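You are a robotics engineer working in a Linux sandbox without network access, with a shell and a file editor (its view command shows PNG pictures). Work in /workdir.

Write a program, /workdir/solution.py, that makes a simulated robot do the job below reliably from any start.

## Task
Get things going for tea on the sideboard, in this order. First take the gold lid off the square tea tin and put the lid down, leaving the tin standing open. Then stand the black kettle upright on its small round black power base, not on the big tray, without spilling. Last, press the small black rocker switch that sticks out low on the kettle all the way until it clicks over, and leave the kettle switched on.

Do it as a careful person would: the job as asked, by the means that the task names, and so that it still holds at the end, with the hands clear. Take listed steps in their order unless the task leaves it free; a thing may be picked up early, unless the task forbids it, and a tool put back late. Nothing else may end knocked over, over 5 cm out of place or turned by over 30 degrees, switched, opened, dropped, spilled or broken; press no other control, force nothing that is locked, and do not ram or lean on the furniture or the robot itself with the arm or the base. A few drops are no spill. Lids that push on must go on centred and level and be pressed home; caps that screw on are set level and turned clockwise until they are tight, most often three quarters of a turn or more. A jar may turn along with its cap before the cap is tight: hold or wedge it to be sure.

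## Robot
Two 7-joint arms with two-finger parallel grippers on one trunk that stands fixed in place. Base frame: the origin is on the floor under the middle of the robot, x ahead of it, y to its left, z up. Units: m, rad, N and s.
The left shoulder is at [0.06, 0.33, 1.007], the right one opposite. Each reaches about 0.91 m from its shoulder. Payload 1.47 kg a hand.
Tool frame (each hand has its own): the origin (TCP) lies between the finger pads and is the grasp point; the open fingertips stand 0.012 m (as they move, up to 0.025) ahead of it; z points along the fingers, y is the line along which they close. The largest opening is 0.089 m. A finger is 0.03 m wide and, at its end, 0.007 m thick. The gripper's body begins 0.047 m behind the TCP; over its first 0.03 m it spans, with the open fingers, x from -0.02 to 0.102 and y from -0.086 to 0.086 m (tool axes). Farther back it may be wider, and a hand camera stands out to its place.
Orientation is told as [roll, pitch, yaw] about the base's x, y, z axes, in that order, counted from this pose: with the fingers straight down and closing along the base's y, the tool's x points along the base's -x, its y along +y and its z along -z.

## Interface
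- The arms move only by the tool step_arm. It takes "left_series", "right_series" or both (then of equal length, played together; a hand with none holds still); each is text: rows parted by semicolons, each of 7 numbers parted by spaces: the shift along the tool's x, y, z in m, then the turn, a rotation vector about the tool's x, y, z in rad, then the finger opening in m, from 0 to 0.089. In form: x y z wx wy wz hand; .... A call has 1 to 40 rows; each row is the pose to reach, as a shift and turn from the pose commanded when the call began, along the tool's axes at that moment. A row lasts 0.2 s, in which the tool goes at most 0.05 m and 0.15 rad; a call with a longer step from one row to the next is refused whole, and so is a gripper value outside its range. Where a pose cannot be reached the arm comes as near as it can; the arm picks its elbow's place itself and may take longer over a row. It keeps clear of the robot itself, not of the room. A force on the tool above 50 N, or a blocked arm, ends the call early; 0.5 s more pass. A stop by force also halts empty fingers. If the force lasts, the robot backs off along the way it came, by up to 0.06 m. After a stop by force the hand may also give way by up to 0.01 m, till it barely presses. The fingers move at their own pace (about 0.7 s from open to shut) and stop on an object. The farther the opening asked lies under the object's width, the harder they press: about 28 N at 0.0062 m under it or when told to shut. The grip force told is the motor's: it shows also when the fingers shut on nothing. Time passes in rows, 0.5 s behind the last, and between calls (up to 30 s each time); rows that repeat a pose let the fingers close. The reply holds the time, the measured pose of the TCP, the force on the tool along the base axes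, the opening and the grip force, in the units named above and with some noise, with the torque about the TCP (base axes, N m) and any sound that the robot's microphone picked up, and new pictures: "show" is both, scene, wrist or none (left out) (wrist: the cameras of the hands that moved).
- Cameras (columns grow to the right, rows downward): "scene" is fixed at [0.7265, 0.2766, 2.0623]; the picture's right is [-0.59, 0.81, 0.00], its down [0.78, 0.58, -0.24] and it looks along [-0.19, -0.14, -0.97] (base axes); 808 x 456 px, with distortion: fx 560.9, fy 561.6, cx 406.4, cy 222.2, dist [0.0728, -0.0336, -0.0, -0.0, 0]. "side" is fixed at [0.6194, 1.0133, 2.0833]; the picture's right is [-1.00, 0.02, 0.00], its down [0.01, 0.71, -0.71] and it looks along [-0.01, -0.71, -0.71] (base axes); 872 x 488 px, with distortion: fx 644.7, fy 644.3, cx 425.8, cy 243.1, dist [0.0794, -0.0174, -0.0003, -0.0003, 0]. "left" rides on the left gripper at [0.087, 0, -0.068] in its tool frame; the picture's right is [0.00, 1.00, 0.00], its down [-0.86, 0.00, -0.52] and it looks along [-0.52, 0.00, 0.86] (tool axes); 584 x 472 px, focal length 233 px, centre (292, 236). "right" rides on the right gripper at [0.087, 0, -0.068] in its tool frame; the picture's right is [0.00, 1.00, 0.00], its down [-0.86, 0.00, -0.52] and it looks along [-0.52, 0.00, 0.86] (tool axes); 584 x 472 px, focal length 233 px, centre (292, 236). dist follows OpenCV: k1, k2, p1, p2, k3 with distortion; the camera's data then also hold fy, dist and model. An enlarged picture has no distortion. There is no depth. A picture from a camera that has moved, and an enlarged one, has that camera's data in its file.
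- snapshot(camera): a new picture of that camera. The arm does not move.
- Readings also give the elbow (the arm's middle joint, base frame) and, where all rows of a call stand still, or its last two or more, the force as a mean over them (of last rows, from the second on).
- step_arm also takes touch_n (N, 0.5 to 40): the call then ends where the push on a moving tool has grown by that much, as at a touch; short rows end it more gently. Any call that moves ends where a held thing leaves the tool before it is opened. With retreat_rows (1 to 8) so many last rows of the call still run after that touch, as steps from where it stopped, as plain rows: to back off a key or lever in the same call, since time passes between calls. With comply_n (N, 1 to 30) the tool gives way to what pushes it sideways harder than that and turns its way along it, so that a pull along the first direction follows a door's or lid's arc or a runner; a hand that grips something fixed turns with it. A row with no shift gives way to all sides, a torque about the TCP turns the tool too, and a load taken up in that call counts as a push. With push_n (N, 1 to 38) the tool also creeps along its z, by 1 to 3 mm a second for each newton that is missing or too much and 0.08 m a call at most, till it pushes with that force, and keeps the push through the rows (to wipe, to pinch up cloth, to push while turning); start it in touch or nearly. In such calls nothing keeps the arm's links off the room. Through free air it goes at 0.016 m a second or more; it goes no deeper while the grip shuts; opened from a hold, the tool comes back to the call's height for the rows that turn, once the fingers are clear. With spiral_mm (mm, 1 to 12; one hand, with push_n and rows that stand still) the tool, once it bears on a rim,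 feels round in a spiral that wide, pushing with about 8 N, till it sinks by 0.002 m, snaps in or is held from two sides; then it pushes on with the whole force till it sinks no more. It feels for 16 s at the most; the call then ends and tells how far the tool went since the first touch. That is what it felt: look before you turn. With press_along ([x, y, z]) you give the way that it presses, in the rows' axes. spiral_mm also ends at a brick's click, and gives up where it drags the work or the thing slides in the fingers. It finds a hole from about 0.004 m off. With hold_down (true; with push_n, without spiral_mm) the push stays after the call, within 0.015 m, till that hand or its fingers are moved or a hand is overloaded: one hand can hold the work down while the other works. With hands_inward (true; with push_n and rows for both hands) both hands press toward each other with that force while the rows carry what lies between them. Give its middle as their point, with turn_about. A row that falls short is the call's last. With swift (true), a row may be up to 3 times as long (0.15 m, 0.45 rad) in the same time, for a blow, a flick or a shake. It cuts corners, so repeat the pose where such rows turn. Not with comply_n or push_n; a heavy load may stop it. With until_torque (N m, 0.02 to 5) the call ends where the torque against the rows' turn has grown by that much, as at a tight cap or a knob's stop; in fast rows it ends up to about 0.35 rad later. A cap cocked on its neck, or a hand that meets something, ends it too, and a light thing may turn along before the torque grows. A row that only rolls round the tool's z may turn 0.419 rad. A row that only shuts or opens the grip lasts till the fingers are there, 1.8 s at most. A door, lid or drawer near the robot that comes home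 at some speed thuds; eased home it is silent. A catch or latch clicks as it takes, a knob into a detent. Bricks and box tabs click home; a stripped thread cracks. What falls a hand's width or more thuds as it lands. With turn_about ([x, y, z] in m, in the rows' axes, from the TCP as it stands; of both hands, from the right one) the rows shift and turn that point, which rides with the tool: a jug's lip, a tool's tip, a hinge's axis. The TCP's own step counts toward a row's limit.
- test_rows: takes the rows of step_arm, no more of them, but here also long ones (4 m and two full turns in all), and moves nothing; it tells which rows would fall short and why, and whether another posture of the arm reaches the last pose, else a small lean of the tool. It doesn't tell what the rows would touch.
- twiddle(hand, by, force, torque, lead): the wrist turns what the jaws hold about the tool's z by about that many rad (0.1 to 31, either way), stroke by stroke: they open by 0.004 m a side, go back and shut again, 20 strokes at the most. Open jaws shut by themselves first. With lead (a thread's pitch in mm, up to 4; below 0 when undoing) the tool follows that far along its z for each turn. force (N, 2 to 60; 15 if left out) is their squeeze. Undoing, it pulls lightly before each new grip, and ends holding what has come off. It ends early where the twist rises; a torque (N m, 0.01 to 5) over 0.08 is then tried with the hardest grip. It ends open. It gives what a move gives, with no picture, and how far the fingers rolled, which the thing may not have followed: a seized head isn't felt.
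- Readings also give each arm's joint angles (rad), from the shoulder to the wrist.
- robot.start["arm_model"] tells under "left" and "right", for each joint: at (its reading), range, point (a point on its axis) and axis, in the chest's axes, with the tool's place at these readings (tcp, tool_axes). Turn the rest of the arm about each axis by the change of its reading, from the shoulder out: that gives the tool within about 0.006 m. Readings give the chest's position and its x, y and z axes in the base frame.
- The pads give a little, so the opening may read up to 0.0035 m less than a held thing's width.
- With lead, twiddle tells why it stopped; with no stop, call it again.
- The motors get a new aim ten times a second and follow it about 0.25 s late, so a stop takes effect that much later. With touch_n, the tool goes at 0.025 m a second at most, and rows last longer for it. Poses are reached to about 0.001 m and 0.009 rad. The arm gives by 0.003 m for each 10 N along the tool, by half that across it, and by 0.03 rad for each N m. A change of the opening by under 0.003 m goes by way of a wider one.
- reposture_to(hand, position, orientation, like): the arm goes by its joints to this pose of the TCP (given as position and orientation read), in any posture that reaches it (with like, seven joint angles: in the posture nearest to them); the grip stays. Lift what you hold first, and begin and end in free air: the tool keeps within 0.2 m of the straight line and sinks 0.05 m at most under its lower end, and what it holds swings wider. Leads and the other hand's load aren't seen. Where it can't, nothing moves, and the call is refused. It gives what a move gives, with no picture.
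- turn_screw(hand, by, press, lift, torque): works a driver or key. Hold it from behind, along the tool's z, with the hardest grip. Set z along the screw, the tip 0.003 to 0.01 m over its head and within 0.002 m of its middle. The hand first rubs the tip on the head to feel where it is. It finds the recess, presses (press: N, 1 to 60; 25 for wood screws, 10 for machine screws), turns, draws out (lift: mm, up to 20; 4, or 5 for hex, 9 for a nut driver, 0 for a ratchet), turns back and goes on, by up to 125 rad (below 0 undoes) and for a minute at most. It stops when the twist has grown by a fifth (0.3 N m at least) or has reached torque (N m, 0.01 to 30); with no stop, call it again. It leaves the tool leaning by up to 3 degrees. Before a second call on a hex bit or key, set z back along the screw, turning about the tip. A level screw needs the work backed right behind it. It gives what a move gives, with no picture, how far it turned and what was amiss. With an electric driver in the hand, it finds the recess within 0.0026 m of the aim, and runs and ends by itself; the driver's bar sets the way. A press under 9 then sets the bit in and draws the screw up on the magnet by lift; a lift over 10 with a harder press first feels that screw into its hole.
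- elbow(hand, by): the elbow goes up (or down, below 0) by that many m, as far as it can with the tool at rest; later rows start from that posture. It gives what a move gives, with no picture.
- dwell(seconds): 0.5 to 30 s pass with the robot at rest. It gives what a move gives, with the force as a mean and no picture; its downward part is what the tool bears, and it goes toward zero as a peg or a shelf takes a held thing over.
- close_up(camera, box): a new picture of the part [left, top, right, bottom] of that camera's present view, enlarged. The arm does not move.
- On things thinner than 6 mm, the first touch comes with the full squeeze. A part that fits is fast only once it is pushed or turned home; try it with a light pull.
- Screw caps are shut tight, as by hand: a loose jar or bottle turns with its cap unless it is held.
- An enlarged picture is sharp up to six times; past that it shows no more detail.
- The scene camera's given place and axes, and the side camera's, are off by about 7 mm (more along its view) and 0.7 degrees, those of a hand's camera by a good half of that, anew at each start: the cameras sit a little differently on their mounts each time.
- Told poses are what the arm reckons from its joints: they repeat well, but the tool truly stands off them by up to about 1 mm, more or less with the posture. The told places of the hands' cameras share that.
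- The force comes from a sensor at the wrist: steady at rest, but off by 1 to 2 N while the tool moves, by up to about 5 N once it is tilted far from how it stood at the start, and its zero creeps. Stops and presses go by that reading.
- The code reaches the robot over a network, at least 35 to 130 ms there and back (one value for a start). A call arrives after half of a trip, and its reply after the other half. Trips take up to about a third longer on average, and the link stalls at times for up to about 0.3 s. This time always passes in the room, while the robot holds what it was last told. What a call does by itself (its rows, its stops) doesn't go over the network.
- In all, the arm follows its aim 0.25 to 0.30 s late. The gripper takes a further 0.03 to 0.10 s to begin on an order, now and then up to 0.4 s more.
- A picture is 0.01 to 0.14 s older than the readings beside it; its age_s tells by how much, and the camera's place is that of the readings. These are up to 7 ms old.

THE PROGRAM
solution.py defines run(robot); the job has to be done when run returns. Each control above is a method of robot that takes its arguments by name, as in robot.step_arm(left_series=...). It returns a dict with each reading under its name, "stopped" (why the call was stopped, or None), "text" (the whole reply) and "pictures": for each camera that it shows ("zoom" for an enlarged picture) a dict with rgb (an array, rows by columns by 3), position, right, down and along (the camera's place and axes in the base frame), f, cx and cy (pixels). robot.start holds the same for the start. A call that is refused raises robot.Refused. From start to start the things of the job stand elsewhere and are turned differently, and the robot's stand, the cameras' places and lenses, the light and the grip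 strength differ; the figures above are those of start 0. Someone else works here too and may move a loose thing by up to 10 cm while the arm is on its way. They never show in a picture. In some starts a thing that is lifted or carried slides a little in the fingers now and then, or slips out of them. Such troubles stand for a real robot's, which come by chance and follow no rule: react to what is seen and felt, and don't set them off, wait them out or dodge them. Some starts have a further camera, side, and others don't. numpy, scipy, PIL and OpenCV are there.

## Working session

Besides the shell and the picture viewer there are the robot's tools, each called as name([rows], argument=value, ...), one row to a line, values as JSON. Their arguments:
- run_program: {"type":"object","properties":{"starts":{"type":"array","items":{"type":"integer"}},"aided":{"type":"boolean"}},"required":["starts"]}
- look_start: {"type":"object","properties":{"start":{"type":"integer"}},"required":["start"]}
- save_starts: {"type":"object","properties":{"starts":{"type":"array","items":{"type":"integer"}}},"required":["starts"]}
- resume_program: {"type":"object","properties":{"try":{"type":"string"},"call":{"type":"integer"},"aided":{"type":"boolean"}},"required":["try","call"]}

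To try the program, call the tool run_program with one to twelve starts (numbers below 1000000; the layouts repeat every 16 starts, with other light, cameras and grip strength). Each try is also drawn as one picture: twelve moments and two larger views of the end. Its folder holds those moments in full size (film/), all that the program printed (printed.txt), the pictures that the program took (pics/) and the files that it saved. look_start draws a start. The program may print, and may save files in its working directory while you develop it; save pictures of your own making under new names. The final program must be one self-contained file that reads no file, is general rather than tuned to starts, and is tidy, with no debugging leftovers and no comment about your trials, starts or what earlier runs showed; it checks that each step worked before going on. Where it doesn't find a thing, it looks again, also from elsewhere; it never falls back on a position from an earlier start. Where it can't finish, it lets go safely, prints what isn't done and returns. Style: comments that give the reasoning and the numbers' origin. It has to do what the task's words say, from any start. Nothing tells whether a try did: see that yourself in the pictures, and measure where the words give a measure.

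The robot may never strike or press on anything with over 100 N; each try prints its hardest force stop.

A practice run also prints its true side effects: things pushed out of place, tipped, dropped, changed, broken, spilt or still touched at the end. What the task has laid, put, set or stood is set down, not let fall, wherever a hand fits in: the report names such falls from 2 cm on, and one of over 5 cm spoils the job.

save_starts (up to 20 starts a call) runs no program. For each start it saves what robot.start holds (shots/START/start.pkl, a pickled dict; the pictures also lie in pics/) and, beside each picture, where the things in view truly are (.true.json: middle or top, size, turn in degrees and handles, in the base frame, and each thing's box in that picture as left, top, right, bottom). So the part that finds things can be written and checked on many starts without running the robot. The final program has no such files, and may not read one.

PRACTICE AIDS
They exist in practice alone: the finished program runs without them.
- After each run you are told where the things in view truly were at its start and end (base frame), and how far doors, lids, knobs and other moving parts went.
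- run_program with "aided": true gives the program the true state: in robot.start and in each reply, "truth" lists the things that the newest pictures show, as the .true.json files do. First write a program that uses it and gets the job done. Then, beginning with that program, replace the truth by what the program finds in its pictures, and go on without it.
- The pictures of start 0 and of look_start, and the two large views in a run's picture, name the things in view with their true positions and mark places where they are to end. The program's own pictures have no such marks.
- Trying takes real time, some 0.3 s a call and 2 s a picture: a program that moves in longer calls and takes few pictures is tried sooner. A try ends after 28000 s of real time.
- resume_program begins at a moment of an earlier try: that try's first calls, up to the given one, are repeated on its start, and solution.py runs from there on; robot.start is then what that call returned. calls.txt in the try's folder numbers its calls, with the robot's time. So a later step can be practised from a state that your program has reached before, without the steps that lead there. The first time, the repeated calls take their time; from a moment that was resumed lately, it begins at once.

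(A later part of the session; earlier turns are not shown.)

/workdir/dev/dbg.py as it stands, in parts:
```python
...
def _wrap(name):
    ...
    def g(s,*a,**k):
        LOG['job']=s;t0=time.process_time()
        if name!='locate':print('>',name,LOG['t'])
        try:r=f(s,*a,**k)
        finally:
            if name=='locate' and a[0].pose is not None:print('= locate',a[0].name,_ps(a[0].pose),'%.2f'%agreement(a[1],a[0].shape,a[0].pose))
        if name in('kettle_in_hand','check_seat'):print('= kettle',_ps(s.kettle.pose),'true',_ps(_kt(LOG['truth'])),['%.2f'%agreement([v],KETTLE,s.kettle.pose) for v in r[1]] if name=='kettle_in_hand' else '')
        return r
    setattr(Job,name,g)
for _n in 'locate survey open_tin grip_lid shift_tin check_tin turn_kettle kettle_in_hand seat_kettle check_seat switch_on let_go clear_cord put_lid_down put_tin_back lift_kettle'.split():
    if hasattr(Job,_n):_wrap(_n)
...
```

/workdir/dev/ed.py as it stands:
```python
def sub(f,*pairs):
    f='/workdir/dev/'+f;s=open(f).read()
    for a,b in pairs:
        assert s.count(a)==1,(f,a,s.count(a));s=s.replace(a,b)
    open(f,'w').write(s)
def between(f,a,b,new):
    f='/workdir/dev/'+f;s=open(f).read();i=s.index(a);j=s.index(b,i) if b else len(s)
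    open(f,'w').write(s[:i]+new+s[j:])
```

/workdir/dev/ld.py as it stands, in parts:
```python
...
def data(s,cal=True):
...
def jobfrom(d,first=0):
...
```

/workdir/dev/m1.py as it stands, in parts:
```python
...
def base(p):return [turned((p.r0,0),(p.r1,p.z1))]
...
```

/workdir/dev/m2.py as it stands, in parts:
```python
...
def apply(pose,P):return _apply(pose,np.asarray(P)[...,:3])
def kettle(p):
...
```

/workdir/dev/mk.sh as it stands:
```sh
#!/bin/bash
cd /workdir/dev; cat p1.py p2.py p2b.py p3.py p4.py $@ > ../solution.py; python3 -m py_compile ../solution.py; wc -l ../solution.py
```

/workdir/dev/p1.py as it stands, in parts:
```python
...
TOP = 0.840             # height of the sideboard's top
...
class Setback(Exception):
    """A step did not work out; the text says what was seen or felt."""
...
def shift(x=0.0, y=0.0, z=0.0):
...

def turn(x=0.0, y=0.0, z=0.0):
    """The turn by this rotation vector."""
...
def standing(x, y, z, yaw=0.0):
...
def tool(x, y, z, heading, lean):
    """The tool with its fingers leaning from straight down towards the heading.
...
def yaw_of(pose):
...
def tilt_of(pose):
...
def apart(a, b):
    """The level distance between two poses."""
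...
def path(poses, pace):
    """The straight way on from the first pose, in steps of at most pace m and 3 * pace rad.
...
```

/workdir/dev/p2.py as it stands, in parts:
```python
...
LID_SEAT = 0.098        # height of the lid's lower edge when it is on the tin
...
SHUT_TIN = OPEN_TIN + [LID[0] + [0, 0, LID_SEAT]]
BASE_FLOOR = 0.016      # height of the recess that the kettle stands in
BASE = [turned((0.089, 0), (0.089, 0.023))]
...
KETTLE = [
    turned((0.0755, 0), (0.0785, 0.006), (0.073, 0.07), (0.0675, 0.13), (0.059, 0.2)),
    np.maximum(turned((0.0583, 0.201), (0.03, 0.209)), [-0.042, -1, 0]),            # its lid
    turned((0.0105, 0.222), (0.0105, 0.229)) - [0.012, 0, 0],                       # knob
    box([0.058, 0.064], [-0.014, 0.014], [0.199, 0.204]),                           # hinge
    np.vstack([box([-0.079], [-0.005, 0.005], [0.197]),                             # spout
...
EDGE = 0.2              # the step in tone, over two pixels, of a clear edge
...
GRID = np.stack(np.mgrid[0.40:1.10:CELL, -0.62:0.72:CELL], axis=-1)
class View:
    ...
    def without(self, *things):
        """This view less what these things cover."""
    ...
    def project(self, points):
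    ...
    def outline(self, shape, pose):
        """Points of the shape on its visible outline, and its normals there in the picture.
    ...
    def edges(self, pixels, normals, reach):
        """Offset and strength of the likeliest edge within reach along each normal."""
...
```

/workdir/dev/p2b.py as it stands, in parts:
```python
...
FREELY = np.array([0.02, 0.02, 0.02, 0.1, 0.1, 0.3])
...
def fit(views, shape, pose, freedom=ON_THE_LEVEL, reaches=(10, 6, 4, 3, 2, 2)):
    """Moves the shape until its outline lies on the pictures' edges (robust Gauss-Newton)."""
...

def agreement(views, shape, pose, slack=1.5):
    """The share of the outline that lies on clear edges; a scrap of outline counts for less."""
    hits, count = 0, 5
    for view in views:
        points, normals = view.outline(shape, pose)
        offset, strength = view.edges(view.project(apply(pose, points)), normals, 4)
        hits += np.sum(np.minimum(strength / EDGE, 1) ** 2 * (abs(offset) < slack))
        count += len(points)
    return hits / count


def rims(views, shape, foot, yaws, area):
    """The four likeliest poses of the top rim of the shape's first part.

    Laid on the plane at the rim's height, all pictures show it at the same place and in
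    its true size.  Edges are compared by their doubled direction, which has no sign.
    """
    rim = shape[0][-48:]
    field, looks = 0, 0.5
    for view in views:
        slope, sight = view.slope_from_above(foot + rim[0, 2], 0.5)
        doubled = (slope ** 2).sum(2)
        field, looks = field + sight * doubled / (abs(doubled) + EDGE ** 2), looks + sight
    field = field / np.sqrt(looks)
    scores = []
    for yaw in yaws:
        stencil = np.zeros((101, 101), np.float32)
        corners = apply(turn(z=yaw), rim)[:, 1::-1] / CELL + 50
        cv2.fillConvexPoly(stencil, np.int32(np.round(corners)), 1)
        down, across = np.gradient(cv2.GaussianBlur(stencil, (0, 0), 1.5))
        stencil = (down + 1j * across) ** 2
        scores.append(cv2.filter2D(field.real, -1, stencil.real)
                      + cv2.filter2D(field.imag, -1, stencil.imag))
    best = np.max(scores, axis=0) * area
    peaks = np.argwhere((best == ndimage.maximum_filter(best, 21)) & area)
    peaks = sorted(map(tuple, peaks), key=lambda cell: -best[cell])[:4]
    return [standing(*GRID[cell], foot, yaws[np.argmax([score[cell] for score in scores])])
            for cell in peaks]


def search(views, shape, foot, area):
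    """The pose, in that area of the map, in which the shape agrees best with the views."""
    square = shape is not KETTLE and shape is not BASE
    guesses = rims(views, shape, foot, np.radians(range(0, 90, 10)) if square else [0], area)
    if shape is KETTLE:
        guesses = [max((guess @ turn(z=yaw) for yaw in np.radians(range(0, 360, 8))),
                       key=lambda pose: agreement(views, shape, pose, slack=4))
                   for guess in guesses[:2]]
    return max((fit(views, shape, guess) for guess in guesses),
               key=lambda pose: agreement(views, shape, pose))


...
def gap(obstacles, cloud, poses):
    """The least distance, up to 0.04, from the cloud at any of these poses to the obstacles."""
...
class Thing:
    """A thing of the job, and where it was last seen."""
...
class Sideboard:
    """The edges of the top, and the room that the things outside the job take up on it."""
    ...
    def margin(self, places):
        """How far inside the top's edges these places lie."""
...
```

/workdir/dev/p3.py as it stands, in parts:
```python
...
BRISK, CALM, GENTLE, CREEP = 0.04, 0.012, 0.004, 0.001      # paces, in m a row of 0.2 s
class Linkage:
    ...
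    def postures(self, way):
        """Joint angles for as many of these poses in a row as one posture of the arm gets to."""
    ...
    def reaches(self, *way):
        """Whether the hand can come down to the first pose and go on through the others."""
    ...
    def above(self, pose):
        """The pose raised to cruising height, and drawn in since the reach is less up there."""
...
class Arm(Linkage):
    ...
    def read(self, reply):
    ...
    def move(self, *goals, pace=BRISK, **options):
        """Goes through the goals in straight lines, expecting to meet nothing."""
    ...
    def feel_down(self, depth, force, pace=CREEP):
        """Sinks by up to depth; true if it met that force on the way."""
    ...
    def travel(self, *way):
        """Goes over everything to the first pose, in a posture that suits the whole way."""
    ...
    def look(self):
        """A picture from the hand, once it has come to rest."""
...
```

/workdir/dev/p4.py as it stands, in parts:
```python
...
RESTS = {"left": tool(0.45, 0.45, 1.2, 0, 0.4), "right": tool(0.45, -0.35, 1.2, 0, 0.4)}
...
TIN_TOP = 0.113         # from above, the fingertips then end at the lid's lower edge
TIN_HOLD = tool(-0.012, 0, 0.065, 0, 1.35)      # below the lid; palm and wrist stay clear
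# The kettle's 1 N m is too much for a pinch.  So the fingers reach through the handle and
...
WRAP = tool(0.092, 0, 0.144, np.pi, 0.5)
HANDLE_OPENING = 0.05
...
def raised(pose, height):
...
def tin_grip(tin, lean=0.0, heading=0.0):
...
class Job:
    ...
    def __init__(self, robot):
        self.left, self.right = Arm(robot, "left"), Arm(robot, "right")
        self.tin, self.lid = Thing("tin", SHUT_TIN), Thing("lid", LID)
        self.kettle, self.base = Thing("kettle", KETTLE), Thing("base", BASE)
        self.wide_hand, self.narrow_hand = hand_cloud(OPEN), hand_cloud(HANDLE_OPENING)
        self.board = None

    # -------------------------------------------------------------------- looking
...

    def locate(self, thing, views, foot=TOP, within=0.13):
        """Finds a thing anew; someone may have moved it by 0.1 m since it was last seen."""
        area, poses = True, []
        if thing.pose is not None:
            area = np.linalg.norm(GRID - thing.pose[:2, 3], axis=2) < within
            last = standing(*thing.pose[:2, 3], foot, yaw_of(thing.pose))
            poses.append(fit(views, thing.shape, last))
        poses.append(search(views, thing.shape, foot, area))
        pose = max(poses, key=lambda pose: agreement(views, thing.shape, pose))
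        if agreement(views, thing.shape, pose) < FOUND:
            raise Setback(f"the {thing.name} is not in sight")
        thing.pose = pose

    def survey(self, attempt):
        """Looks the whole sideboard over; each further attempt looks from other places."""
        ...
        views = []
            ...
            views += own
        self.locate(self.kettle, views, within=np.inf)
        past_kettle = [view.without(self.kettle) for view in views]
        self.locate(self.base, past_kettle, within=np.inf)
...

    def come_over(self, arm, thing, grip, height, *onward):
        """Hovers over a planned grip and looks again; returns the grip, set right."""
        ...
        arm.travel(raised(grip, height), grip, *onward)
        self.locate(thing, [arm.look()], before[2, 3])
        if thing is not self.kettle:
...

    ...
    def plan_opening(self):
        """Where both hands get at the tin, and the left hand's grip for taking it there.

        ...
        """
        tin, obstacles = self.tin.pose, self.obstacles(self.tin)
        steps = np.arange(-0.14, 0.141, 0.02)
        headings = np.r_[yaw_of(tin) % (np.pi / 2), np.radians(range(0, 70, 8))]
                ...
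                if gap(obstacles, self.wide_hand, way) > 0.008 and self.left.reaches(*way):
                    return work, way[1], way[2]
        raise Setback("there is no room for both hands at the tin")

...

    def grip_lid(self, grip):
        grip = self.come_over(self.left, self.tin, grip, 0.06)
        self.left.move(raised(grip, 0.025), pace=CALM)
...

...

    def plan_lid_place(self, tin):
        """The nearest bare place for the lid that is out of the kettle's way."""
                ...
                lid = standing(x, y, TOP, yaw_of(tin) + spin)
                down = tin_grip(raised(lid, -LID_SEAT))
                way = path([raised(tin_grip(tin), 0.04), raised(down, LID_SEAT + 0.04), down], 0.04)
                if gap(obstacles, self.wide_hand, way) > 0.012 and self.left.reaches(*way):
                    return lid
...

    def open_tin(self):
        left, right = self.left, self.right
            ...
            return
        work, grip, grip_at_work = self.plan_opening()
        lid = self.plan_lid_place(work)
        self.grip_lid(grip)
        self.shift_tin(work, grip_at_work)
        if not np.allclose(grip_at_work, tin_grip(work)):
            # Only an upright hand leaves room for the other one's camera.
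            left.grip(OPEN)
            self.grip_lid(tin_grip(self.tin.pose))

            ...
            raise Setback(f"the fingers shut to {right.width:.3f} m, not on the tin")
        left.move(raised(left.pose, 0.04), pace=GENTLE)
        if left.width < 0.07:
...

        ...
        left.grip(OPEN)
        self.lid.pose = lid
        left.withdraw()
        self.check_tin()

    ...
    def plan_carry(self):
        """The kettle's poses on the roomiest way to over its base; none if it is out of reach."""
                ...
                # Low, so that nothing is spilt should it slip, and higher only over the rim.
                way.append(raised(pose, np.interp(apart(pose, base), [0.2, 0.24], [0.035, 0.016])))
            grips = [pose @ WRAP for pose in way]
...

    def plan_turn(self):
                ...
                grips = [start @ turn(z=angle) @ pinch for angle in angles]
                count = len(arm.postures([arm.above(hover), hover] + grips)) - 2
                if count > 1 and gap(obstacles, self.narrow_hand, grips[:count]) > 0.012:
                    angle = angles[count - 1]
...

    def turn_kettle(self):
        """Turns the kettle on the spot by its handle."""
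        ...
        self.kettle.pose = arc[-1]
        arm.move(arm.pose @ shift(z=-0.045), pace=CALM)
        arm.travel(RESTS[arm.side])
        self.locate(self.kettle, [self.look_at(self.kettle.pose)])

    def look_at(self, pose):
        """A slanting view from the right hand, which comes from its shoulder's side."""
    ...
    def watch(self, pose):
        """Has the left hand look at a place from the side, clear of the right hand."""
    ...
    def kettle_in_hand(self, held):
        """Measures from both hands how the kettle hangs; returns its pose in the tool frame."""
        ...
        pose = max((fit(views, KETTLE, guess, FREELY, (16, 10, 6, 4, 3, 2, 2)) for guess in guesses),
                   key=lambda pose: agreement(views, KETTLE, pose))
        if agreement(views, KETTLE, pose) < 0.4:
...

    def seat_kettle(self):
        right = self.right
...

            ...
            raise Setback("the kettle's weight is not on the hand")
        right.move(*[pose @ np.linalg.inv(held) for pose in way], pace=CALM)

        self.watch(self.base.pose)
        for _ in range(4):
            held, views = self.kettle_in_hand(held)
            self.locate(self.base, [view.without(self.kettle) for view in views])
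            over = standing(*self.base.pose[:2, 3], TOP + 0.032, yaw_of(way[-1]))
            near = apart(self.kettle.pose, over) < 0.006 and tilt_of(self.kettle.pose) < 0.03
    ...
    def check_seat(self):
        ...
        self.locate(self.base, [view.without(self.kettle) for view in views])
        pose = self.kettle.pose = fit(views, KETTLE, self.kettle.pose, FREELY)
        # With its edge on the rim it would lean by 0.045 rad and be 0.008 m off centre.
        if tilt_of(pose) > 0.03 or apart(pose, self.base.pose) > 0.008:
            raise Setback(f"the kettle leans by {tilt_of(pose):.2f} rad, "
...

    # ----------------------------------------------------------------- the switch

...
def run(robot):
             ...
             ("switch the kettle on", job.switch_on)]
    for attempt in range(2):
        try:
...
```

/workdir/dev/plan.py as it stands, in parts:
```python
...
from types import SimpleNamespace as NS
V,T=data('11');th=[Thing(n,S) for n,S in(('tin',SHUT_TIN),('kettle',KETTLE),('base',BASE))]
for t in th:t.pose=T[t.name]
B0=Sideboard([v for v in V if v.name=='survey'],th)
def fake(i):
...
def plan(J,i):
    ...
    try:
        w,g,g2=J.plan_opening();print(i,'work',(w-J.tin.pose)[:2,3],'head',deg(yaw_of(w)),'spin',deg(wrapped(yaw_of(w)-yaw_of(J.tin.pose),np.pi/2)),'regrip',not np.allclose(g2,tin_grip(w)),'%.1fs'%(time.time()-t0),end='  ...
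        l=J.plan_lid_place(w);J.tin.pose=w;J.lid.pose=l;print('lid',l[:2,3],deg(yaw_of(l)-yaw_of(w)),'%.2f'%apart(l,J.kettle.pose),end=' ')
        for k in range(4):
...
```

View /workdir/dev/a.jpg

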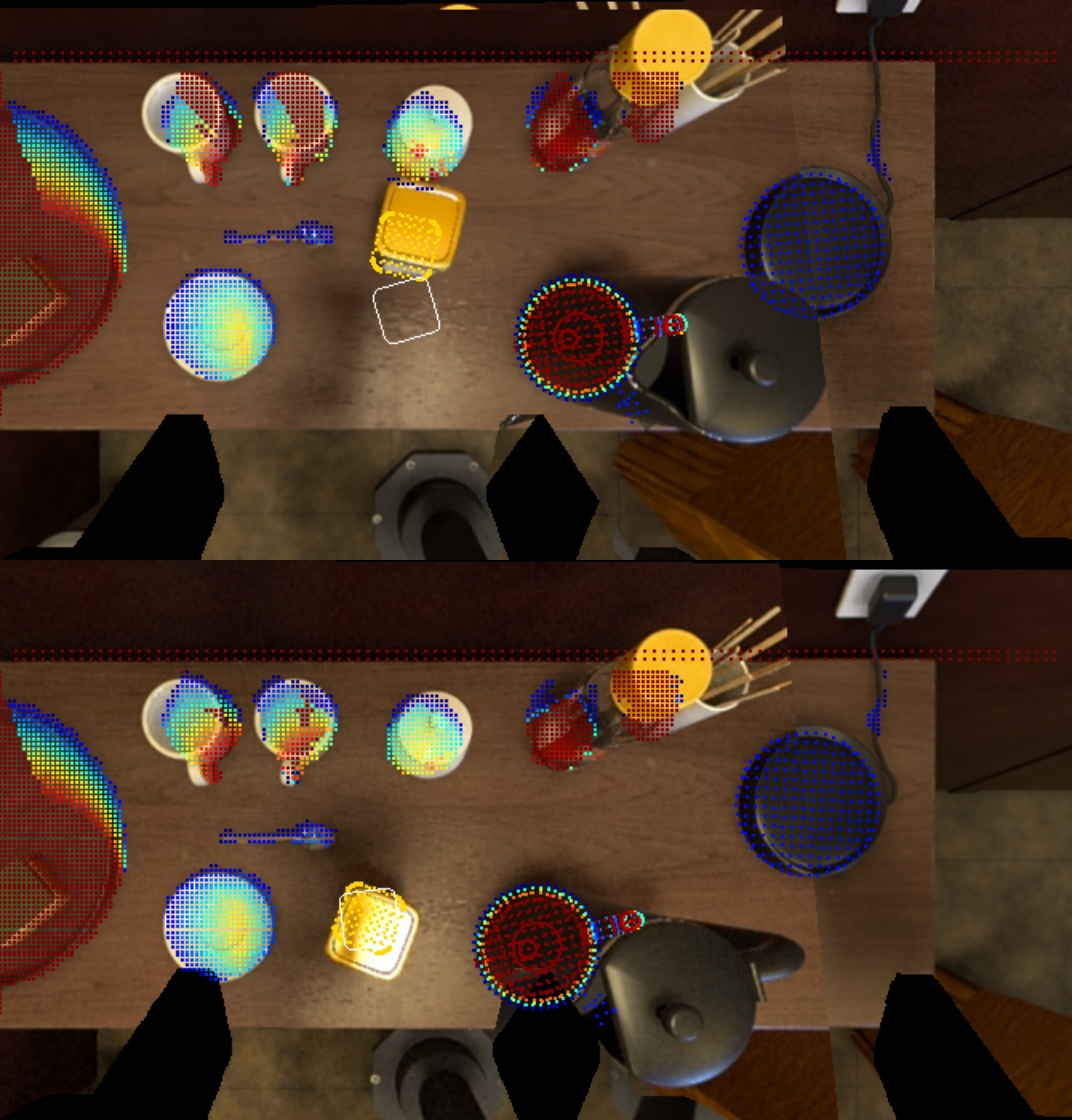

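```bash
cd /workdir/dev; cat > t.py <<'E'
exec(open('/workdir/dev/ed.py').read())
between('p4.py',"    def plan_lid_place(","    def open_tin(",'''    def lid_places(self):
        """Bare places where the left hand could put the lid, were it not for the tin, with costs."""
        obstacles, found = self.obstacles(self.tin, self.lid), []
        places = GRID[::8, ::8].reshape(-1, 2)
        within = np.linalg.norm(places - self.left.shoulder[:2], axis=1) < 0.68     # upright reach
        for x, y in places[within & (self.board.margin(places) > 0.06)]:
            # The lid's corners are 0.047 m out, and a turning kettle sweeps 0.14 m round.
            room = obstacles.query([x, y, TOP])[0]
            cost = (3 * max(0.085 - room, 0) + 5 * max(0.22 - apart(shift(x, y), self.kettle.pose), 0)
                    + (y < self.kettle.pose[1, 3]))
            lids = [standing(x, y, TOP, yaw) for yaw in np.arange(-2.5, 2.6, 0.5) if room > 0.062]
            found += [(cost + 0.01 * abs(yaw_of(lid)), lid) for lid in lids
                      if gap(obstacles, self.wide_hand, [lid @ LID_GRIP]) > 0.012]
        return found

    def plan_lid_way(self, tin, places):
        """The left hand's way from over the tin to the best of these places, if there is one."""
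        obstacles = cKDTree(np.vstack([self.obstacles(self.tin, self.lid).data,
                                       apply(tin, self.tin.cloud)]))
        tries = 0
        for _, lid in sorted(places, key=lambda place: place[0] + apart(place[1], tin)):
            way = [raised(pose, height) @ LID_GRIP
                   for pose, height in ((tin, LID_LIFTED), (lid, LID_LIFTED), (lid, 0))]
            if apart(lid, tin) > 0.1 and all(gap(obstacles, self.wide_hand, [pose]) > 0.012
                                             for pose in path(way, 0.04)[::-1]):
                if self.left.reaches(way[0], *path(way, 0.2)):
                    return way
                tries += 1
            if tries > 20:
                break
        return None

''')
sub('p4.py',('''        tin, obstacles = self.tin.pose, self.obstacles(self.tin)
''','''        tin, obstacles, places = self.tin.pose, self.obstacles(self.tin), self.lid_places()
'''),
('''                    return work, way[1], way[2]
''','''                    lid_way = self.plan_lid_way(work, places)
                    if lid_way:
                        return work, way[1], way[2], lid_way
                    break
'''),
("TIN_HOLD = ","LID_GRIP = tool(0, 0, TIN_TOP - LID_SEAT, 0, 0)\nLID_LIFTED = 0.135      # height of the lid's lower edge as it passes over the tin's rim\nTIN_HOLD = "),
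('''        work, grip, grip_at_work = self.plan_opening()
        lid = self.plan_lid_place(work)
        self.grip_lid(grip)
''','''        work, grip, grip_at_work, (_, over, down) = self.plan_opening()
        upright = np.allclose(grip_at_work, tin_grip(work))
        self.grip_lid(grip, grip_at_work, *[over, down] * upright)
'''),
("        if not np.allclose(grip_at_work, tin_grip(work)):","        if not upright:"),
("self.grip_lid(tin_grip(self.tin.pose))","self.grip_lid(tin_grip(self.tin.pose), over, down)"),
('''    def grip_lid(self, grip):
        grip = self.come_over(self.left, self.tin, grip, 0.06)''','''    def grip_lid(self, grip, *onward):
        grip = self.come_over(self.left, self.tin, grip, 0.06, *onward)'''),
("left.move(raised(left.pose, 0.04), pace=GENTLE)","left.move(raised(left.pose, LID_LIFTED - LID_SEAT), pace=GENTLE)"),
('''        down = tin_grip(raised(lid, -LID_SEAT))
        left.move(raised(down, LID_SEAT + 0.04), raised(down, 0.02), pace=2 * CALM)
        if not left.feel_down(0.03, 3, 2 * CREEP)''','''        left.move(over, raised(down, 0.035), pace=2 * CALM)
        if left.width < 0.07:
            raise Setback("the lid has slipped out of the fingers")
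        if not left.feel_down(0.045, 3, 2 * CREEP)'''),
("self.lid.pose = lid\n","self.lid.pose = down @ np.linalg.inv(LID_GRIP)\n"),
# kettle
('''        arm.move(arm.pose @ shift(z=-0.045), pace=CALM)
        arm.travel(RESTS[arm.side])
        self.locate(self.kettle, [self.look_at(self.kettle.pose)])
''','''        arm.move(arm.pose @ shift(z=-0.045), raised(arm.pose, 0.08), pace=CALM)
        view = arm.look()
        arm.travel(RESTS[arm.side])
        self.locate(self.kettle, [view])
'''),
('''                count = len(arm.postures([arm.above(hover), hover] + grips)) - 2
''','''                count = min(len(arm.postures([arm.above(hover), hover] + way)) - 2
                            for way in (grips, [raised(grip, 0.08) for grip in grips]))
'''),
("[0.2, 0.24], [0.035, 0.016])","[0.19, 0.22], [0.042, 0.028])"),
('''        right.move(*[pose @ np.linalg.inv(held) for pose in way], pace=CALM)

        self.watch(self.base.pose)
''','''        # It may nod further on the way, so it is measured again before it passes over the rim.
        count = sum(apart(pose, self.base.pose) > 0.18 for pose in way)
        right.move(*[pose @ np.linalg.inv(held) for pose in way[:count]], pace=CALM)
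        self.watch(self.base.pose)
        held, _ = self.kettle_in_hand(held)
        right.move(*[pose @ np.linalg.inv(held) for pose in way[max(count - 1, 0):]], pace=GENTLE)

'''),
('''        self.locate(self.base, [view.without(self.kettle) for view in views])
        pose = self.kettle.pose =''','''        pose = self.kettle.pose ='''),
('''        # With its edge on the rim it would lean by 0.045 rad and be 0.008 m off centre.
        if tilt_of(pose) > 0.03 or apart(pose, self.base.pose) > 0.008:''','''        # With its edge on the rim it would lean by 0.045 rad or more.
        if tilt_of(pose) > 0.03 or apart(pose, self.base.pose) > 0.015:'''),
("key=lambda pose: agreement(views, thing.shape, pose))","key=lambda pose: evidence(views, thing.shape, pose))"),
("                   key=lambda pose: agreement(views, KETTLE, pose))","                   key=lambda pose: evidence(views, KETTLE, pose))"),
)
between('p2b.py',"def agreement(","def rims(",'''def hits(views, shape, pose, slack=1.5):
    """For each point of the outline, from 0 to 1, how clearly it lies on an edge."""
    found = []
    for view in views:
        points, normals = view.outline(shape, pose)
        offset, strength = view.edges(view.project(apply(pose, points)), normals, 4)
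        found.append(np.minimum(strength / EDGE, 1) ** 2 * (abs(offset) < slack))
    return np.hstack(found)


def agreement(views, shape, pose):
    """The share of the outline that lies on edges; a scrap of outline counts for less."""
    found = hits(views, shape, pose)
    return found.sum() / (len(found) + 5)


def evidence(views, shape, pose, slack=1.5):
    """The hits beyond the 0.4 that chance gives: of two poses, it prefers what explains more."""
    return np.sum(hits(views, shape, pose, slack) - 0.4)


''')
sub('p2b.py',("agreement(views, shape, pose, slack=4)","evidence(views, shape, pose, slack=4)"),("key=lambda pose: agreement(views, shape, pose))","key=lambda pose: evidence(views, shape, pose))"))
sub('plan.py',("w,g,g2=J","w,g,g2,lw=J"),("l=J.plan_lid_place(w);","l=lw[-1]@np.linalg.inv(LID_GRIP);"),
("V,T=data('11');th=[Thing(n,S) for n,S in(('tin',SHUT_TIN),('kettle',KETTLE),('base',BASE))]\nfor t in th:t.pose=T[t.name]\nB0=Sideboard([v for v in V if v.name=='survey'],th)","B0=jobfrom('016_start12')[0].board"))
E
python3 t.py; timeout 550 python3 plan.py
```

```text
0 work [-0.08  0.  ] head 16 spin 29 regrip True 6.4s lid [0.62 0.29] -102 0.30 turn right [4] -52 carry 232 210 0.040 10.0s
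1 work [-0.02  0.02] head 32 spin -12 regrip False 3.1s lid [0.58 0.23] -175 0.23 turn left [0] 43 carry 182 210 0.040 12.1s
2 work [-0.02  0.02] head 56 spin -18 regrip False 5.2s lid [0.74 0.28] 59 0.20 carry 257 210 0.040 6.3s
3 work [-0.02  0.02] head 16 spin -9 regrip True 4.2s lid [0.66 0.29] -45 0.31 carry 191 210 0.010 5.3s
4 work [0. 0.] head 2 spin 0 regrip False 4.9s lid [0.72 0.2 ] 27 0.24 carry 182 210 0.040 6.0s
5 work [0. 0.] head 32 spin 0 regrip False 4.1s lid [0.58 0.37] -147 0.30 carry 244 210 0.040 5.2s
6 work [-0.02  0.02] head 40 spin -25 regrip True 12.1s lid [0.59 0.2 ] 17 0.24 carry 249 210 0.040 13.3s
7 work [0. 0.] head 59 spin 0 regrip False 3.5s lid [0.67 0.24] -88 0.26 turn left [0] 77 carry 178 210 0.040 9.1s
8 work [0. 0.] head 8 spin 37 regrip False 8.1s lid [0.59 0.26] -8 0.27 carry 180 210 0.040 9.1s
9 work [ 0.   -0.02] head 8 spin 29 regrip False 3.3s lid [0.58 0.32] -94 0.28 turn left [3] -52 carry 239 210 0.040 12.5s
10 work [0. 0.] head 26 spin 0 regrip False 4.7s lid [0.67 0.2 ] 3 0.25 carry 180 210 0.021 5.9s
11 work [0. 0.] head 8 spin 0 regrip False 3.9s lid [0.69 0.23] -8 0.22 turn right [7] -129 carry 258 210 0.013 8.5s
12 work [0. 0.] head 42 spin 0 regrip False 3.9s lid [0.7  0.21] -42 0.22 turn right [7] -112 carry 254 210 0.040 7.5s
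13 work [0. 0.] head 21 spin 0 regrip False 2.0s lid [0.72 0.21] -78 0.20 carry 189 210 0.040 3.0s
14 work [-0.04 -0.02] head 16 spin 19 regrip True 9.3s lid [0.62 0.18] -16 0.29 carry 273 210 0.040 10.4s
15 work [0. 0.] head 5 spin 0 regrip False 4.1s lid [0.72 0.18] -148 0.31 turn left [0] 95 carry 169 210 0.040 9.6s
```

```bash
cd /workdir/dev; cat > t.py <<'E'
exec(open('/workdir/dev/ed.py').read())
sub('p4.py',('''        self.locate(self.kettle, views, within=np.inf)
''','''        self.locate_kettle(views, within=np.inf)
'''),
('''    def survey(self''','''    def locate_kettle(self, views, within=0.13):
        """Once it has been lifted, it may also stand on the base, or aslant on its rim."""
        if not self.lifted:
            return self.locate(self.kettle, views, within=within)
        area = np.linalg.norm(GRID - self.kettle.pose[:2, 3], axis=2) < within
        guesses = [search(views, KETTLE, foot, area) for foot in (TOP, TOP + BASE_FLOOR)]
        self.accept(self.kettle, views,
                    [fit(views, KETTLE, guess, FREELY) for guess in guesses + [self.kettle.pose]])

    def survey(self'''),
('''        poses.append(search(views, thing.shape, foot, area))
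        pose = max(''','''        self.accept(thing, views, poses + [search(views, thing.shape, foot, area)])

    @staticmethod
    def accept(thing, views, poses):
        pose = max('''),
('''    def locate(self, thing, views, foot=TOP, within=0.13):''','''    def locate(self, thing, views, within=0.13):'''),
('''            last = standing(*thing.pose[:2, 3], foot, yaw_of(thing.pose))
            poses.append(fit(views, thing.shape, last))
''','''            poses.append(fit(views, thing.shape, thing.pose))
'''),
("search(views, thing.shape, foot, area)])","search(views, thing.shape, TOP, area)])"),
("self.locate(thing, [arm.look()], before[2, 3])","self.locate(thing, [arm.look()])"),
("        self.board = None\n","        self.board, self.lifted = None, False\n"),
)
between('p4.py',"    def seat_kettle(","    # ----------------------------------------------------------------- the switch",'''    def lift_kettle(self, way):
        """Takes the kettle up by its handle; returns its pose in the tool frame."""
        right = self.right
        self.watch(self.kettle.pose)
        right.grip(HANDLE_OPENING)
        grip = self.come_over(right, self.kettle, self.kettle.pose @ WRAP, 0.13, way[-1] @ WRAP)
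        right.move(raised(grip, 0.075), pace=CALM)
        right.move(raised(grip, 0.012), pace=GENTLE, touch_n=6)
        empty = right.load
        if not right.feel_down(0.02, 3):
            raise Setback("the palm did not meet the handle")
        right.move(raised(right.pose, 0.001))
        if not 0.008 < right.grip(0) < 0.019:
            raise Setback(f"the fingers shut to {right.width:.3f} m, not round the handle")
        held = np.linalg.inv(right.pose) @ self.kettle.pose
        # The grip gives by about 0.09 rad under the load; the wrist turns up by as much.
        self.lifted = True
        right.move(raised(right.pose, 0.025) @ turn(y=0.09), pace=GENTLE)
        held, _ = self.kettle_in_hand(turn(y=-0.09) @ held)
        if right.load - empty < 8:
            raise Setback("the kettle's weight is not on the hand")
        return held

    def carry_kettle(self, way, held):
        """Brings the kettle level over the middle of the base, as both hands see it."""
        right = self.right
        # It may nod further on the way, so it is measured again before it passes over the rim.
        halt = max(sum(apart(pose, self.base.pose) > 0.18 for pose in way) - 1, 0)
        right.move(*[pose @ np.linalg.inv(held) for pose in way[:halt + 1]], pace=CALM)
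        held, _ = self.kettle_in_hand(held)
        grips = [pose @ np.linalg.inv(held) for pose in way[halt:]]
        right.move(*grips, pace=2 * GENTLE)
        try:
            self.watch(self.base.pose)
            for _ in range(5):
                held, views = self.kettle_in_hand(held)
                self.locate(self.base, [view.without(self.kettle) for view in views])
                off = apart(self.kettle.pose, self.base.pose)
                over = standing(*self.base.pose[:2, 3], TOP + (0.032 if off < 0.03 else 0.042),
                                yaw_of(way[-1]))
                right.move(over @ np.linalg.inv(held), pace=GENTLE)
                if off < 0.006 and tilt_of(self.kettle.pose) < 0.03:
                    self.kettle.pose = over
                    return
            raise Setback("the kettle does not stay over its base")
        except Setback:
            if right.width > 0.008:         # still held: back to where it can be stood flat
                right.move(*grips[::-1], pace=2 * GENTLE)
            raise

    def seated(self):
        """With its edge on the base's rim the kettle would lean by 0.045 rad or more."""
        return tilt_of(self.kettle.pose) < 0.03 and apart(self.kettle.pose, self.base.pose) < 0.015

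    def seat_kettle(self):
        if self.seated():
            return
        right = self.right
        for _ in range(4):
            way = self.plan_carry()
            if way:
                break
            self.turn_kettle()
        else:
            raise Setback("the handle does not come within reach")
        self.carry_kettle(way, self.lift_kettle(way))
        if not right.feel_down(0.03, 9):
            raise Setback("the kettle did not meet its base")
        self.kettle.pose[2, 3] = TOP + BASE_FLOOR
        right.grip(HANDLE_OPENING)
        right.move(raised(right.pose, 0.09), pace=CALM)
        self.locate_kettle([self.look_at(self.base.pose), self.left.look()])
        if not self.seated():
            raise Setback(f"the kettle leans by {tilt_of(self.kettle.pose):.2f} rad, "
                          f"{apart(self.kettle.pose, self.base.pose):.3f} m off the base's middle")

''')
sub('p4.py',("for attempt in range(2):","for attempt in range(4):"))
sub('dbg.py',("if name in('kettle_in_hand','check_seat')","if name in('kettle_in_hand','locate_kettle')"),("put_tin_back lift_kettle","put_tin_back lift_kettle carry_kettle locate_kettle"),
("for v in r[1]] if name=='kettle_in_hand' else '')","for v in (r[1] if name=='kettle_in_hand' else a[0])])"),("if name!='locate':print","if name not in('locate','locate_kettle','kettle_in_hand'):print"))
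E
python3 t.py; ./mk.sh dbg.py; cat > lg.sh <<'E'
#!/bin/bash
# short log: steps, locates, and only the readings with something special
for d in "$@"; do echo "--- $d"; awk '!/^  #/ || /\{|stopped/' /workdir/runs/$d/log.txt | grep -v 'changed by as much' | sed 's/  */ /g' | cut -c1-${W:-150}; done
E
chmod +x lg.sh
```

```text
1220 ../solution.py
```

run_program(starts=[0,8,9,1,2,3,5,15], aided=true)

```text
start 0: the program ran to its end; ended at 261 s after 127 calls; force stops 0; side effects: tea tin was pushed out of place; picture: runs/017_start0/film.png
truly, at the start (base frame, m): tea tin middle [0.793, 0.213, 0.896], turned 167.0 degrees; kettle middle [0.681, -0.034, 0.938], turned -82.0 degrees; kettle base middle [0.791, -0.296, 0.851], turned -149.0 degrees; kettle switch middle [0.589, -0.071, 0.862], turned to -0.0 degrees (shut 0.0, open 14.0); kettle lid middle [0.678, -0.007, 1.039], turned to -0.0 degrees (shut 0.0, open 82.0)
truly, at the end (base frame, m): tea tin middle [0.713, 0.212, 0.896], turned -165.0 degrees; kettle middle [0.762, -0.312, 0.954], turned -151.0 degrees; kettle base middle [0.791, -0.296, 0.851], turned -149.0 degrees; kettle switch middle [0.695, -0.24, 0.869], turned to 14.0 degrees (shut 0.0, open 14.0); kettle lid middle [0.787, -0.299, 1.055], turned to -0.0 degrees (shut 0.0, open 82.0); lid middle [0.624, 0.293, 0.849], turned 95.0 degrees; saucer middle [0.692, 0.44, 0.85], turned 180.0 degrees
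truly, parts that move: kettle switch turns from 0 (shut) to 14 (open) degrees: -0 at the start, -0 to 14 on the way, 14 at the end; kettle lid turns from 0 (shut) to 82 (open) degrees: -0 at the start, -0 to -0 on the way, -0 at the end; top sideboard drawer slides from 0 (shut) to 348 (open) mm: 0 at the start, 0 to 0 on the way, 0 at the end
Done: open the tea tin
Done: stand the kettle on its base
Done: switch the kettle on
END 261.1 127 cpu 29.768681569

start 8: the program ran to its end; ended at 220 s after 106 calls; force stops 0; side effects: none; picture: runs/017_start8/film.png
truly, at the start (base frame, m): tea tin middle [0.696, 0.193, 0.896], turned -119.0 degrees; kettle middle [0.639, 0.0, 0.938], turned 180.0 degrees; kettle base middle [0.791, -0.291, 0.851], turned 175.0 degrees; kettle switch middle [0.615, 0.096, 0.862], turned to -0.0 degrees (shut 0.0, open 14.0); kettle lid middle [0.667, -0.001, 1.039], turned to -0.0 degrees (shut 0.0, open 82.0); sponge middle [0.672, 0.68, 0.86]
truly, at the end (base frame, m): tea tin middle [0.675, 0.231, 0.896], turned -148.0 degrees; kettle middle [0.766, -0.307, 0.954], turned -151.0 degrees; kettle base middle [0.791, -0.291, 0.851], turned 175.0 degrees; kettle switch middle [0.699, -0.235, 0.869], turned to 14.0 degrees (shut 0.0, open 14.0); kettle lid middle [0.79, -0.294, 1.055], turned to -0.0 degrees (shut 0.0, open 82.0); saucer middle [0.642, 0.44, 0.85], turned 180.0 degrees; lid middle [0.578, 0.291, 0.849], turned -36.0 degrees
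truly, parts that move: kettle switch turns from 0 (shut) to 14 (open) degrees: -0 at the start, -0 to 14 on the way, 14 at the end; kettle lid turns from 0 (shut) to 82 (open) degrees: -0 at the start, -0 to -0 on the way, -0 at the end; top sideboard drawer slides from 0 (shut) to 348 (open) mm: 0 at the start, 0 to 0 on the way, 0 at the end
Done: open the tea tin
Done: stand the kettle on its base
Done: switch the kettle on
END 220.0 106 cpu 28.599522652

start 9: the program ran to its end; ended at 238 s after 118 calls; force stops 0; side effects: none; picture: runs/017_start9/film.png
truly, at the start (base frame, m): tea tin middle [0.651, 0.258, 0.896], turned 159.0 degrees; kettle middle [0.623, 0.017, 0.938], turned -75.0 degrees; kettle base middle [0.791, -0.291, 0.851], turned -171.0 degrees; kettle switch middle [0.537, -0.031, 0.862], turned to -0.0 degrees (shut 0.0, open 14.0); kettle lid middle [0.616, 0.045, 1.039], turned to -0.0 degrees (shut 0.0, open 82.0)
truly, at the end (base frame, m): tea tin middle [0.65, 0.237, 0.896], turned -173.0 degrees; kettle middle [0.766, -0.307, 0.954], turned -149.0 degrees; kettle base middle [0.791, -0.291, 0.851], turned -171.0 degrees; kettle switch middle [0.697, -0.237, 0.869], turned to 14.0 degrees (shut 0.0, open 14.0); kettle lid middle [0.79, -0.293, 1.055], turned to -0.0 degrees (shut 0.0, open 82.0); lid middle [0.576, 0.324, 0.849], turned 94.0 degrees; saucer middle [0.642, 0.44, 0.85], turned 180.0 degrees
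truly, parts that move: kettle switch turns from 0 (shut) to 14 (open) degrees: -0 at the start, -0 to 14 on the way, 14 at the end; kettle lid turns from 0 (shut) to 82 (open) degrees: -0 at the start, -0 to -0 on the way, -0 at the end; top sideboard drawer slides from 0 (shut) to 348 (open) mm: 0 at the start, 0 to 0 on the way, 0 at the end
Done: open the tea tin
Done: stand the kettle on its base
Done: switch the kettle on
END 237.9 118 cpu 29.040451626

start 1: the program ran to its end; ended at 242 s after 119 calls; force stops 0; side effects: none; picture: runs/017_start1/film.png
truly, at the start (base frame, m): tea tin middle [0.682, 0.281, 0.896], turned -136.0 degrees; kettle middle [0.64, 0.037, 0.938], turned 143.0 degrees; kettle base middle [0.757, -0.306, 0.851], turned -90.0 degrees; kettle switch middle [0.679, 0.128, 0.862], turned to -0.0 degrees (shut 0.0, open 14.0); kettle lid middle [0.662, 0.019, 1.039], turned to -0.0 degrees (shut 0.0, open 82.0)
truly, at the end (base frame, m): tea tin middle [0.663, 0.3, 0.896], turned -148.0 degrees; kettle middle [0.726, -0.322, 0.954], turned -153.0 degrees; kettle base middle [0.757, -0.306, 0.851], turned -90.0 degrees; kettle switch middle [0.661, -0.248, 0.869], turned to 14.0 degrees (shut 0.0, open 14.0); kettle lid middle [0.751, -0.309, 1.055], turned to -0.0 degrees (shut 0.0, open 82.0); saucer middle [0.642, 0.49, 0.85], turned 180.0 degrees; lid middle [0.577, 0.228, 0.849], turned 37.0 degrees
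truly, parts that move: kettle switch turns from 0 (shut) to 14 (open) degrees: -0 at the start, -0 to 14 on the way, 14 at the end; kettle lid turns from 0 (shut) to 82 (open) degrees: -0 at the start, -0 to -0 on the way, -0 at the end; top sideboard drawer slides from 0 (shut) to 348 (open) mm: 0 at the start, 0 to 0 on the way, 0 at the end
Done: open the tea tin
Done: stand the kettle on its base
Done: switch the kettle on
END 241.9 119 cpu 28.284778111

start 2: the program ran to its end; ended at 212 s after 101 calls; force stops 0; side effects: none; picture: runs/017_start2/film.png
truly, at the start (base frame, m): tea tin middle [0.635, 0.286, 0.896], turned -106.0 degrees; kettle middle [0.674, 0.055, 0.938], turned -103.0 degrees; kettle base middle [0.791, -0.241, 0.851], turned -27.0 degrees; kettle switch middle [0.574, 0.054, 0.862], turned to -0.0 degrees (shut 0.0, open 14.0); kettle lid middle [0.681, 0.082, 1.039], turned to -0.0 degrees (shut 0.0, open 82.0)
truly, at the end (base frame, m): tea tin middle [0.635, 0.265, 0.896], turned -82.0 degrees; kettle middle [0.765, -0.261, 0.954], turned -149.0 degrees; kettle base middle [0.791, -0.241, 0.851], turned -27.0 degrees; kettle switch middle [0.695, -0.192, 0.869], turned to 14.0 degrees (shut 0.0, open 14.0); lid middle [0.576, 0.372, 0.849], turned 155.0 degrees; kettle lid middle [0.789, -0.247, 1.055], turned to -0.0 degrees (shut 0.0, open 82.0); saucer middle [0.642, 0.49, 0.85], turned 180.0 degrees
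truly, parts that move: kettle switch turns from 0 (shut) to 14 (open) degrees: -0 at the start, -0 to 14 on the way, 14 at the end; kettle lid turns from 0 (shut) to 82 (open) degrees: -0 at the start, -0 to -0 on the way, -0 at the end; top sideboard drawer slides from 0 (shut) to 348 (open) mm: 0 at the start, 0 to 0 on the way, 0 at the end
Done: open the tea tin
Done: stand the kettle on its base
Done: switch the kettle on
END 212.1 101 cpu 23.012271441

start 3: the program ran to its end; ended at 216 s after 109 calls; force stops 0; side effects: none; picture: runs/017_start3/film.png
truly, at the start (base frame, m): tea tin middle [0.718, 0.164, 0.896], turned -65.0 degrees; kettle middle [0.669, -0.023, 0.938], turned -169.0 degrees; kettle base middle [0.853, -0.325, 0.851], turned -119.0 degrees; kettle switch middle [0.627, 0.067, 0.862], turned to -0.0 degrees (shut 0.0, open 14.0); kettle lid middle [0.697, -0.018, 1.039], turned to -0.0 degrees (shut 0.0, open 82.0); lid middle [0.718, 0.164, 0.947], turned -65.0 degrees
truly, at the end (base frame, m): tea tin middle [0.698, 0.166, 0.896], turned -74.0 degrees; kettle middle [0.825, -0.341, 0.954], turned -151.0 degrees; kettle base middle [0.853, -0.325, 0.851], turned -119.0 degrees; kettle switch middle [0.758, -0.268, 0.869], turned to 14.0 degrees (shut 0.0, open 14.0); saucer middle [0.642, 0.44, 0.85], turned 180.0 degrees; kettle lid middle [0.85, -0.327, 1.055], turned to -0.0 degrees (shut 0.0, open 82.0); lid middle [0.624, 0.26, 0.849], turned -89.0 degrees
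truly, parts that move: kettle switch turns from 0 (shut) to 14 (open) degrees: -0 at the start, -0 to 14 on the way, 14 at the end; kettle lid turns from 0 (shut) to 82 (open) degrees: -0 at the start, -0 to -0 on the way, -0 at the end; top sideboard drawer slides from 0 (shut) to 348 (open) mm: 0 at the start, 0 to 0 on the way, 0 at the end
Done: open the tea tin
Done: stand the kettle on its base
Done: switch the kettle on
END 216.3 109 cpu 24.327952983

start 5: the program ran to its end; ended at 196 s after 98 calls; force stops 0; side effects: none; picture: runs/017_start5/film.png
truly, at the start (base frame, m): tea tin middle [0.622, 0.265, 0.896], turned 32.0 degrees; kettle middle [0.65, 0.055, 0.938], turned -116.0 degrees; kettle base middle [0.792, -0.24, 0.851], turned 154.0 degrees; kettle switch middle [0.553, 0.076, 0.862], turned to -0.0 degrees (shut 0.0, open 14.0); kettle lid middle [0.663, 0.08, 1.039], turned to -0.0 degrees (shut 0.0, open 82.0)
truly, at the end (base frame, m): tea tin middle [0.623, 0.264, 0.896], turned 32.0 degrees; kettle middle [0.766, -0.255, 0.954], turned -150.0 degrees; kettle base middle [0.792, -0.24, 0.851], turned 154.0 degrees; kettle switch middle [0.698, -0.184, 0.869], turned to 14.0 degrees (shut 0.0, open 14.0); lid middle [0.576, 0.371, 0.849], turned 115.0 degrees; kettle lid middle [0.791, -0.242, 1.055], turned to -0.0 degrees (shut 0.0, open 82.0); saucer middle [0.642, 0.49, 0.85], turned 180.0 degrees
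truly, parts that move: kettle switch turns from 0 (shut) to 14 (open) degrees: -0 at the start, -0 to 14 on the way, 14 at the end; kettle lid turns from 0 (shut) to 82 (open) degrees: -0 at the start, -0 to -0 on the way, -0 at the end
Done: open the tea tin
Done: stand the kettle on its base
Done: switch the kettle on
END 195.8 98 cpu 21.972840315

start 15: the program ran to its end; ended at 256 s after 116 calls; force stops 0; side effects: none; picture: runs/017_start15/film.png
truly, at the start (base frame, m): tea tin middle [0.606, 0.188, 0.896], turned -175.0 degrees; kettle middle [0.615, -0.079, 0.938], turned 84.0 degrees; kettle base middle [0.788, -0.314, 0.851], turned -6.0 degrees; kettle switch middle [0.714, -0.065, 0.862], turned to -0.0 degrees (shut 0.0, open 14.0); kettle lid middle [0.612, -0.107, 1.039], turned to -0.0 degrees (shut 0.0, open 82.0); lid middle [0.606, 0.188, 0.947], turned -175.0 degrees
truly, at the end (base frame, m): tea tin middle [0.606, 0.188, 0.896], turned -176.0 degrees; kettle middle [0.761, -0.33, 0.954], turned -149.0 degrees; kettle base middle [0.788, -0.314, 0.851], turned -6.0 degrees; kettle switch middle [0.692, -0.26, 0.868], turned to 14.0 degrees (shut 0.0, open 14.0); kettle lid middle [0.786, -0.316, 1.055], turned to -0.0 degrees (shut 0.0, open 82.0); saucer middle [0.642, 0.44, 0.85], turned 180.0 degrees
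truly, parts that move: kettle switch turns from 0 (shut) to 14 (open) degrees: -0 at the start, -0 to 14 on the way, 14 at the end; kettle lid turns from 0 (shut) to 82 (open) degrees: -0 at the start, -0 to -0 on the way, -0 at the end
Done: open the tea tin
Done: stand the kettle on its base
Done: switch the kettle on
END 255.8 116 cpu 28.478924401
```

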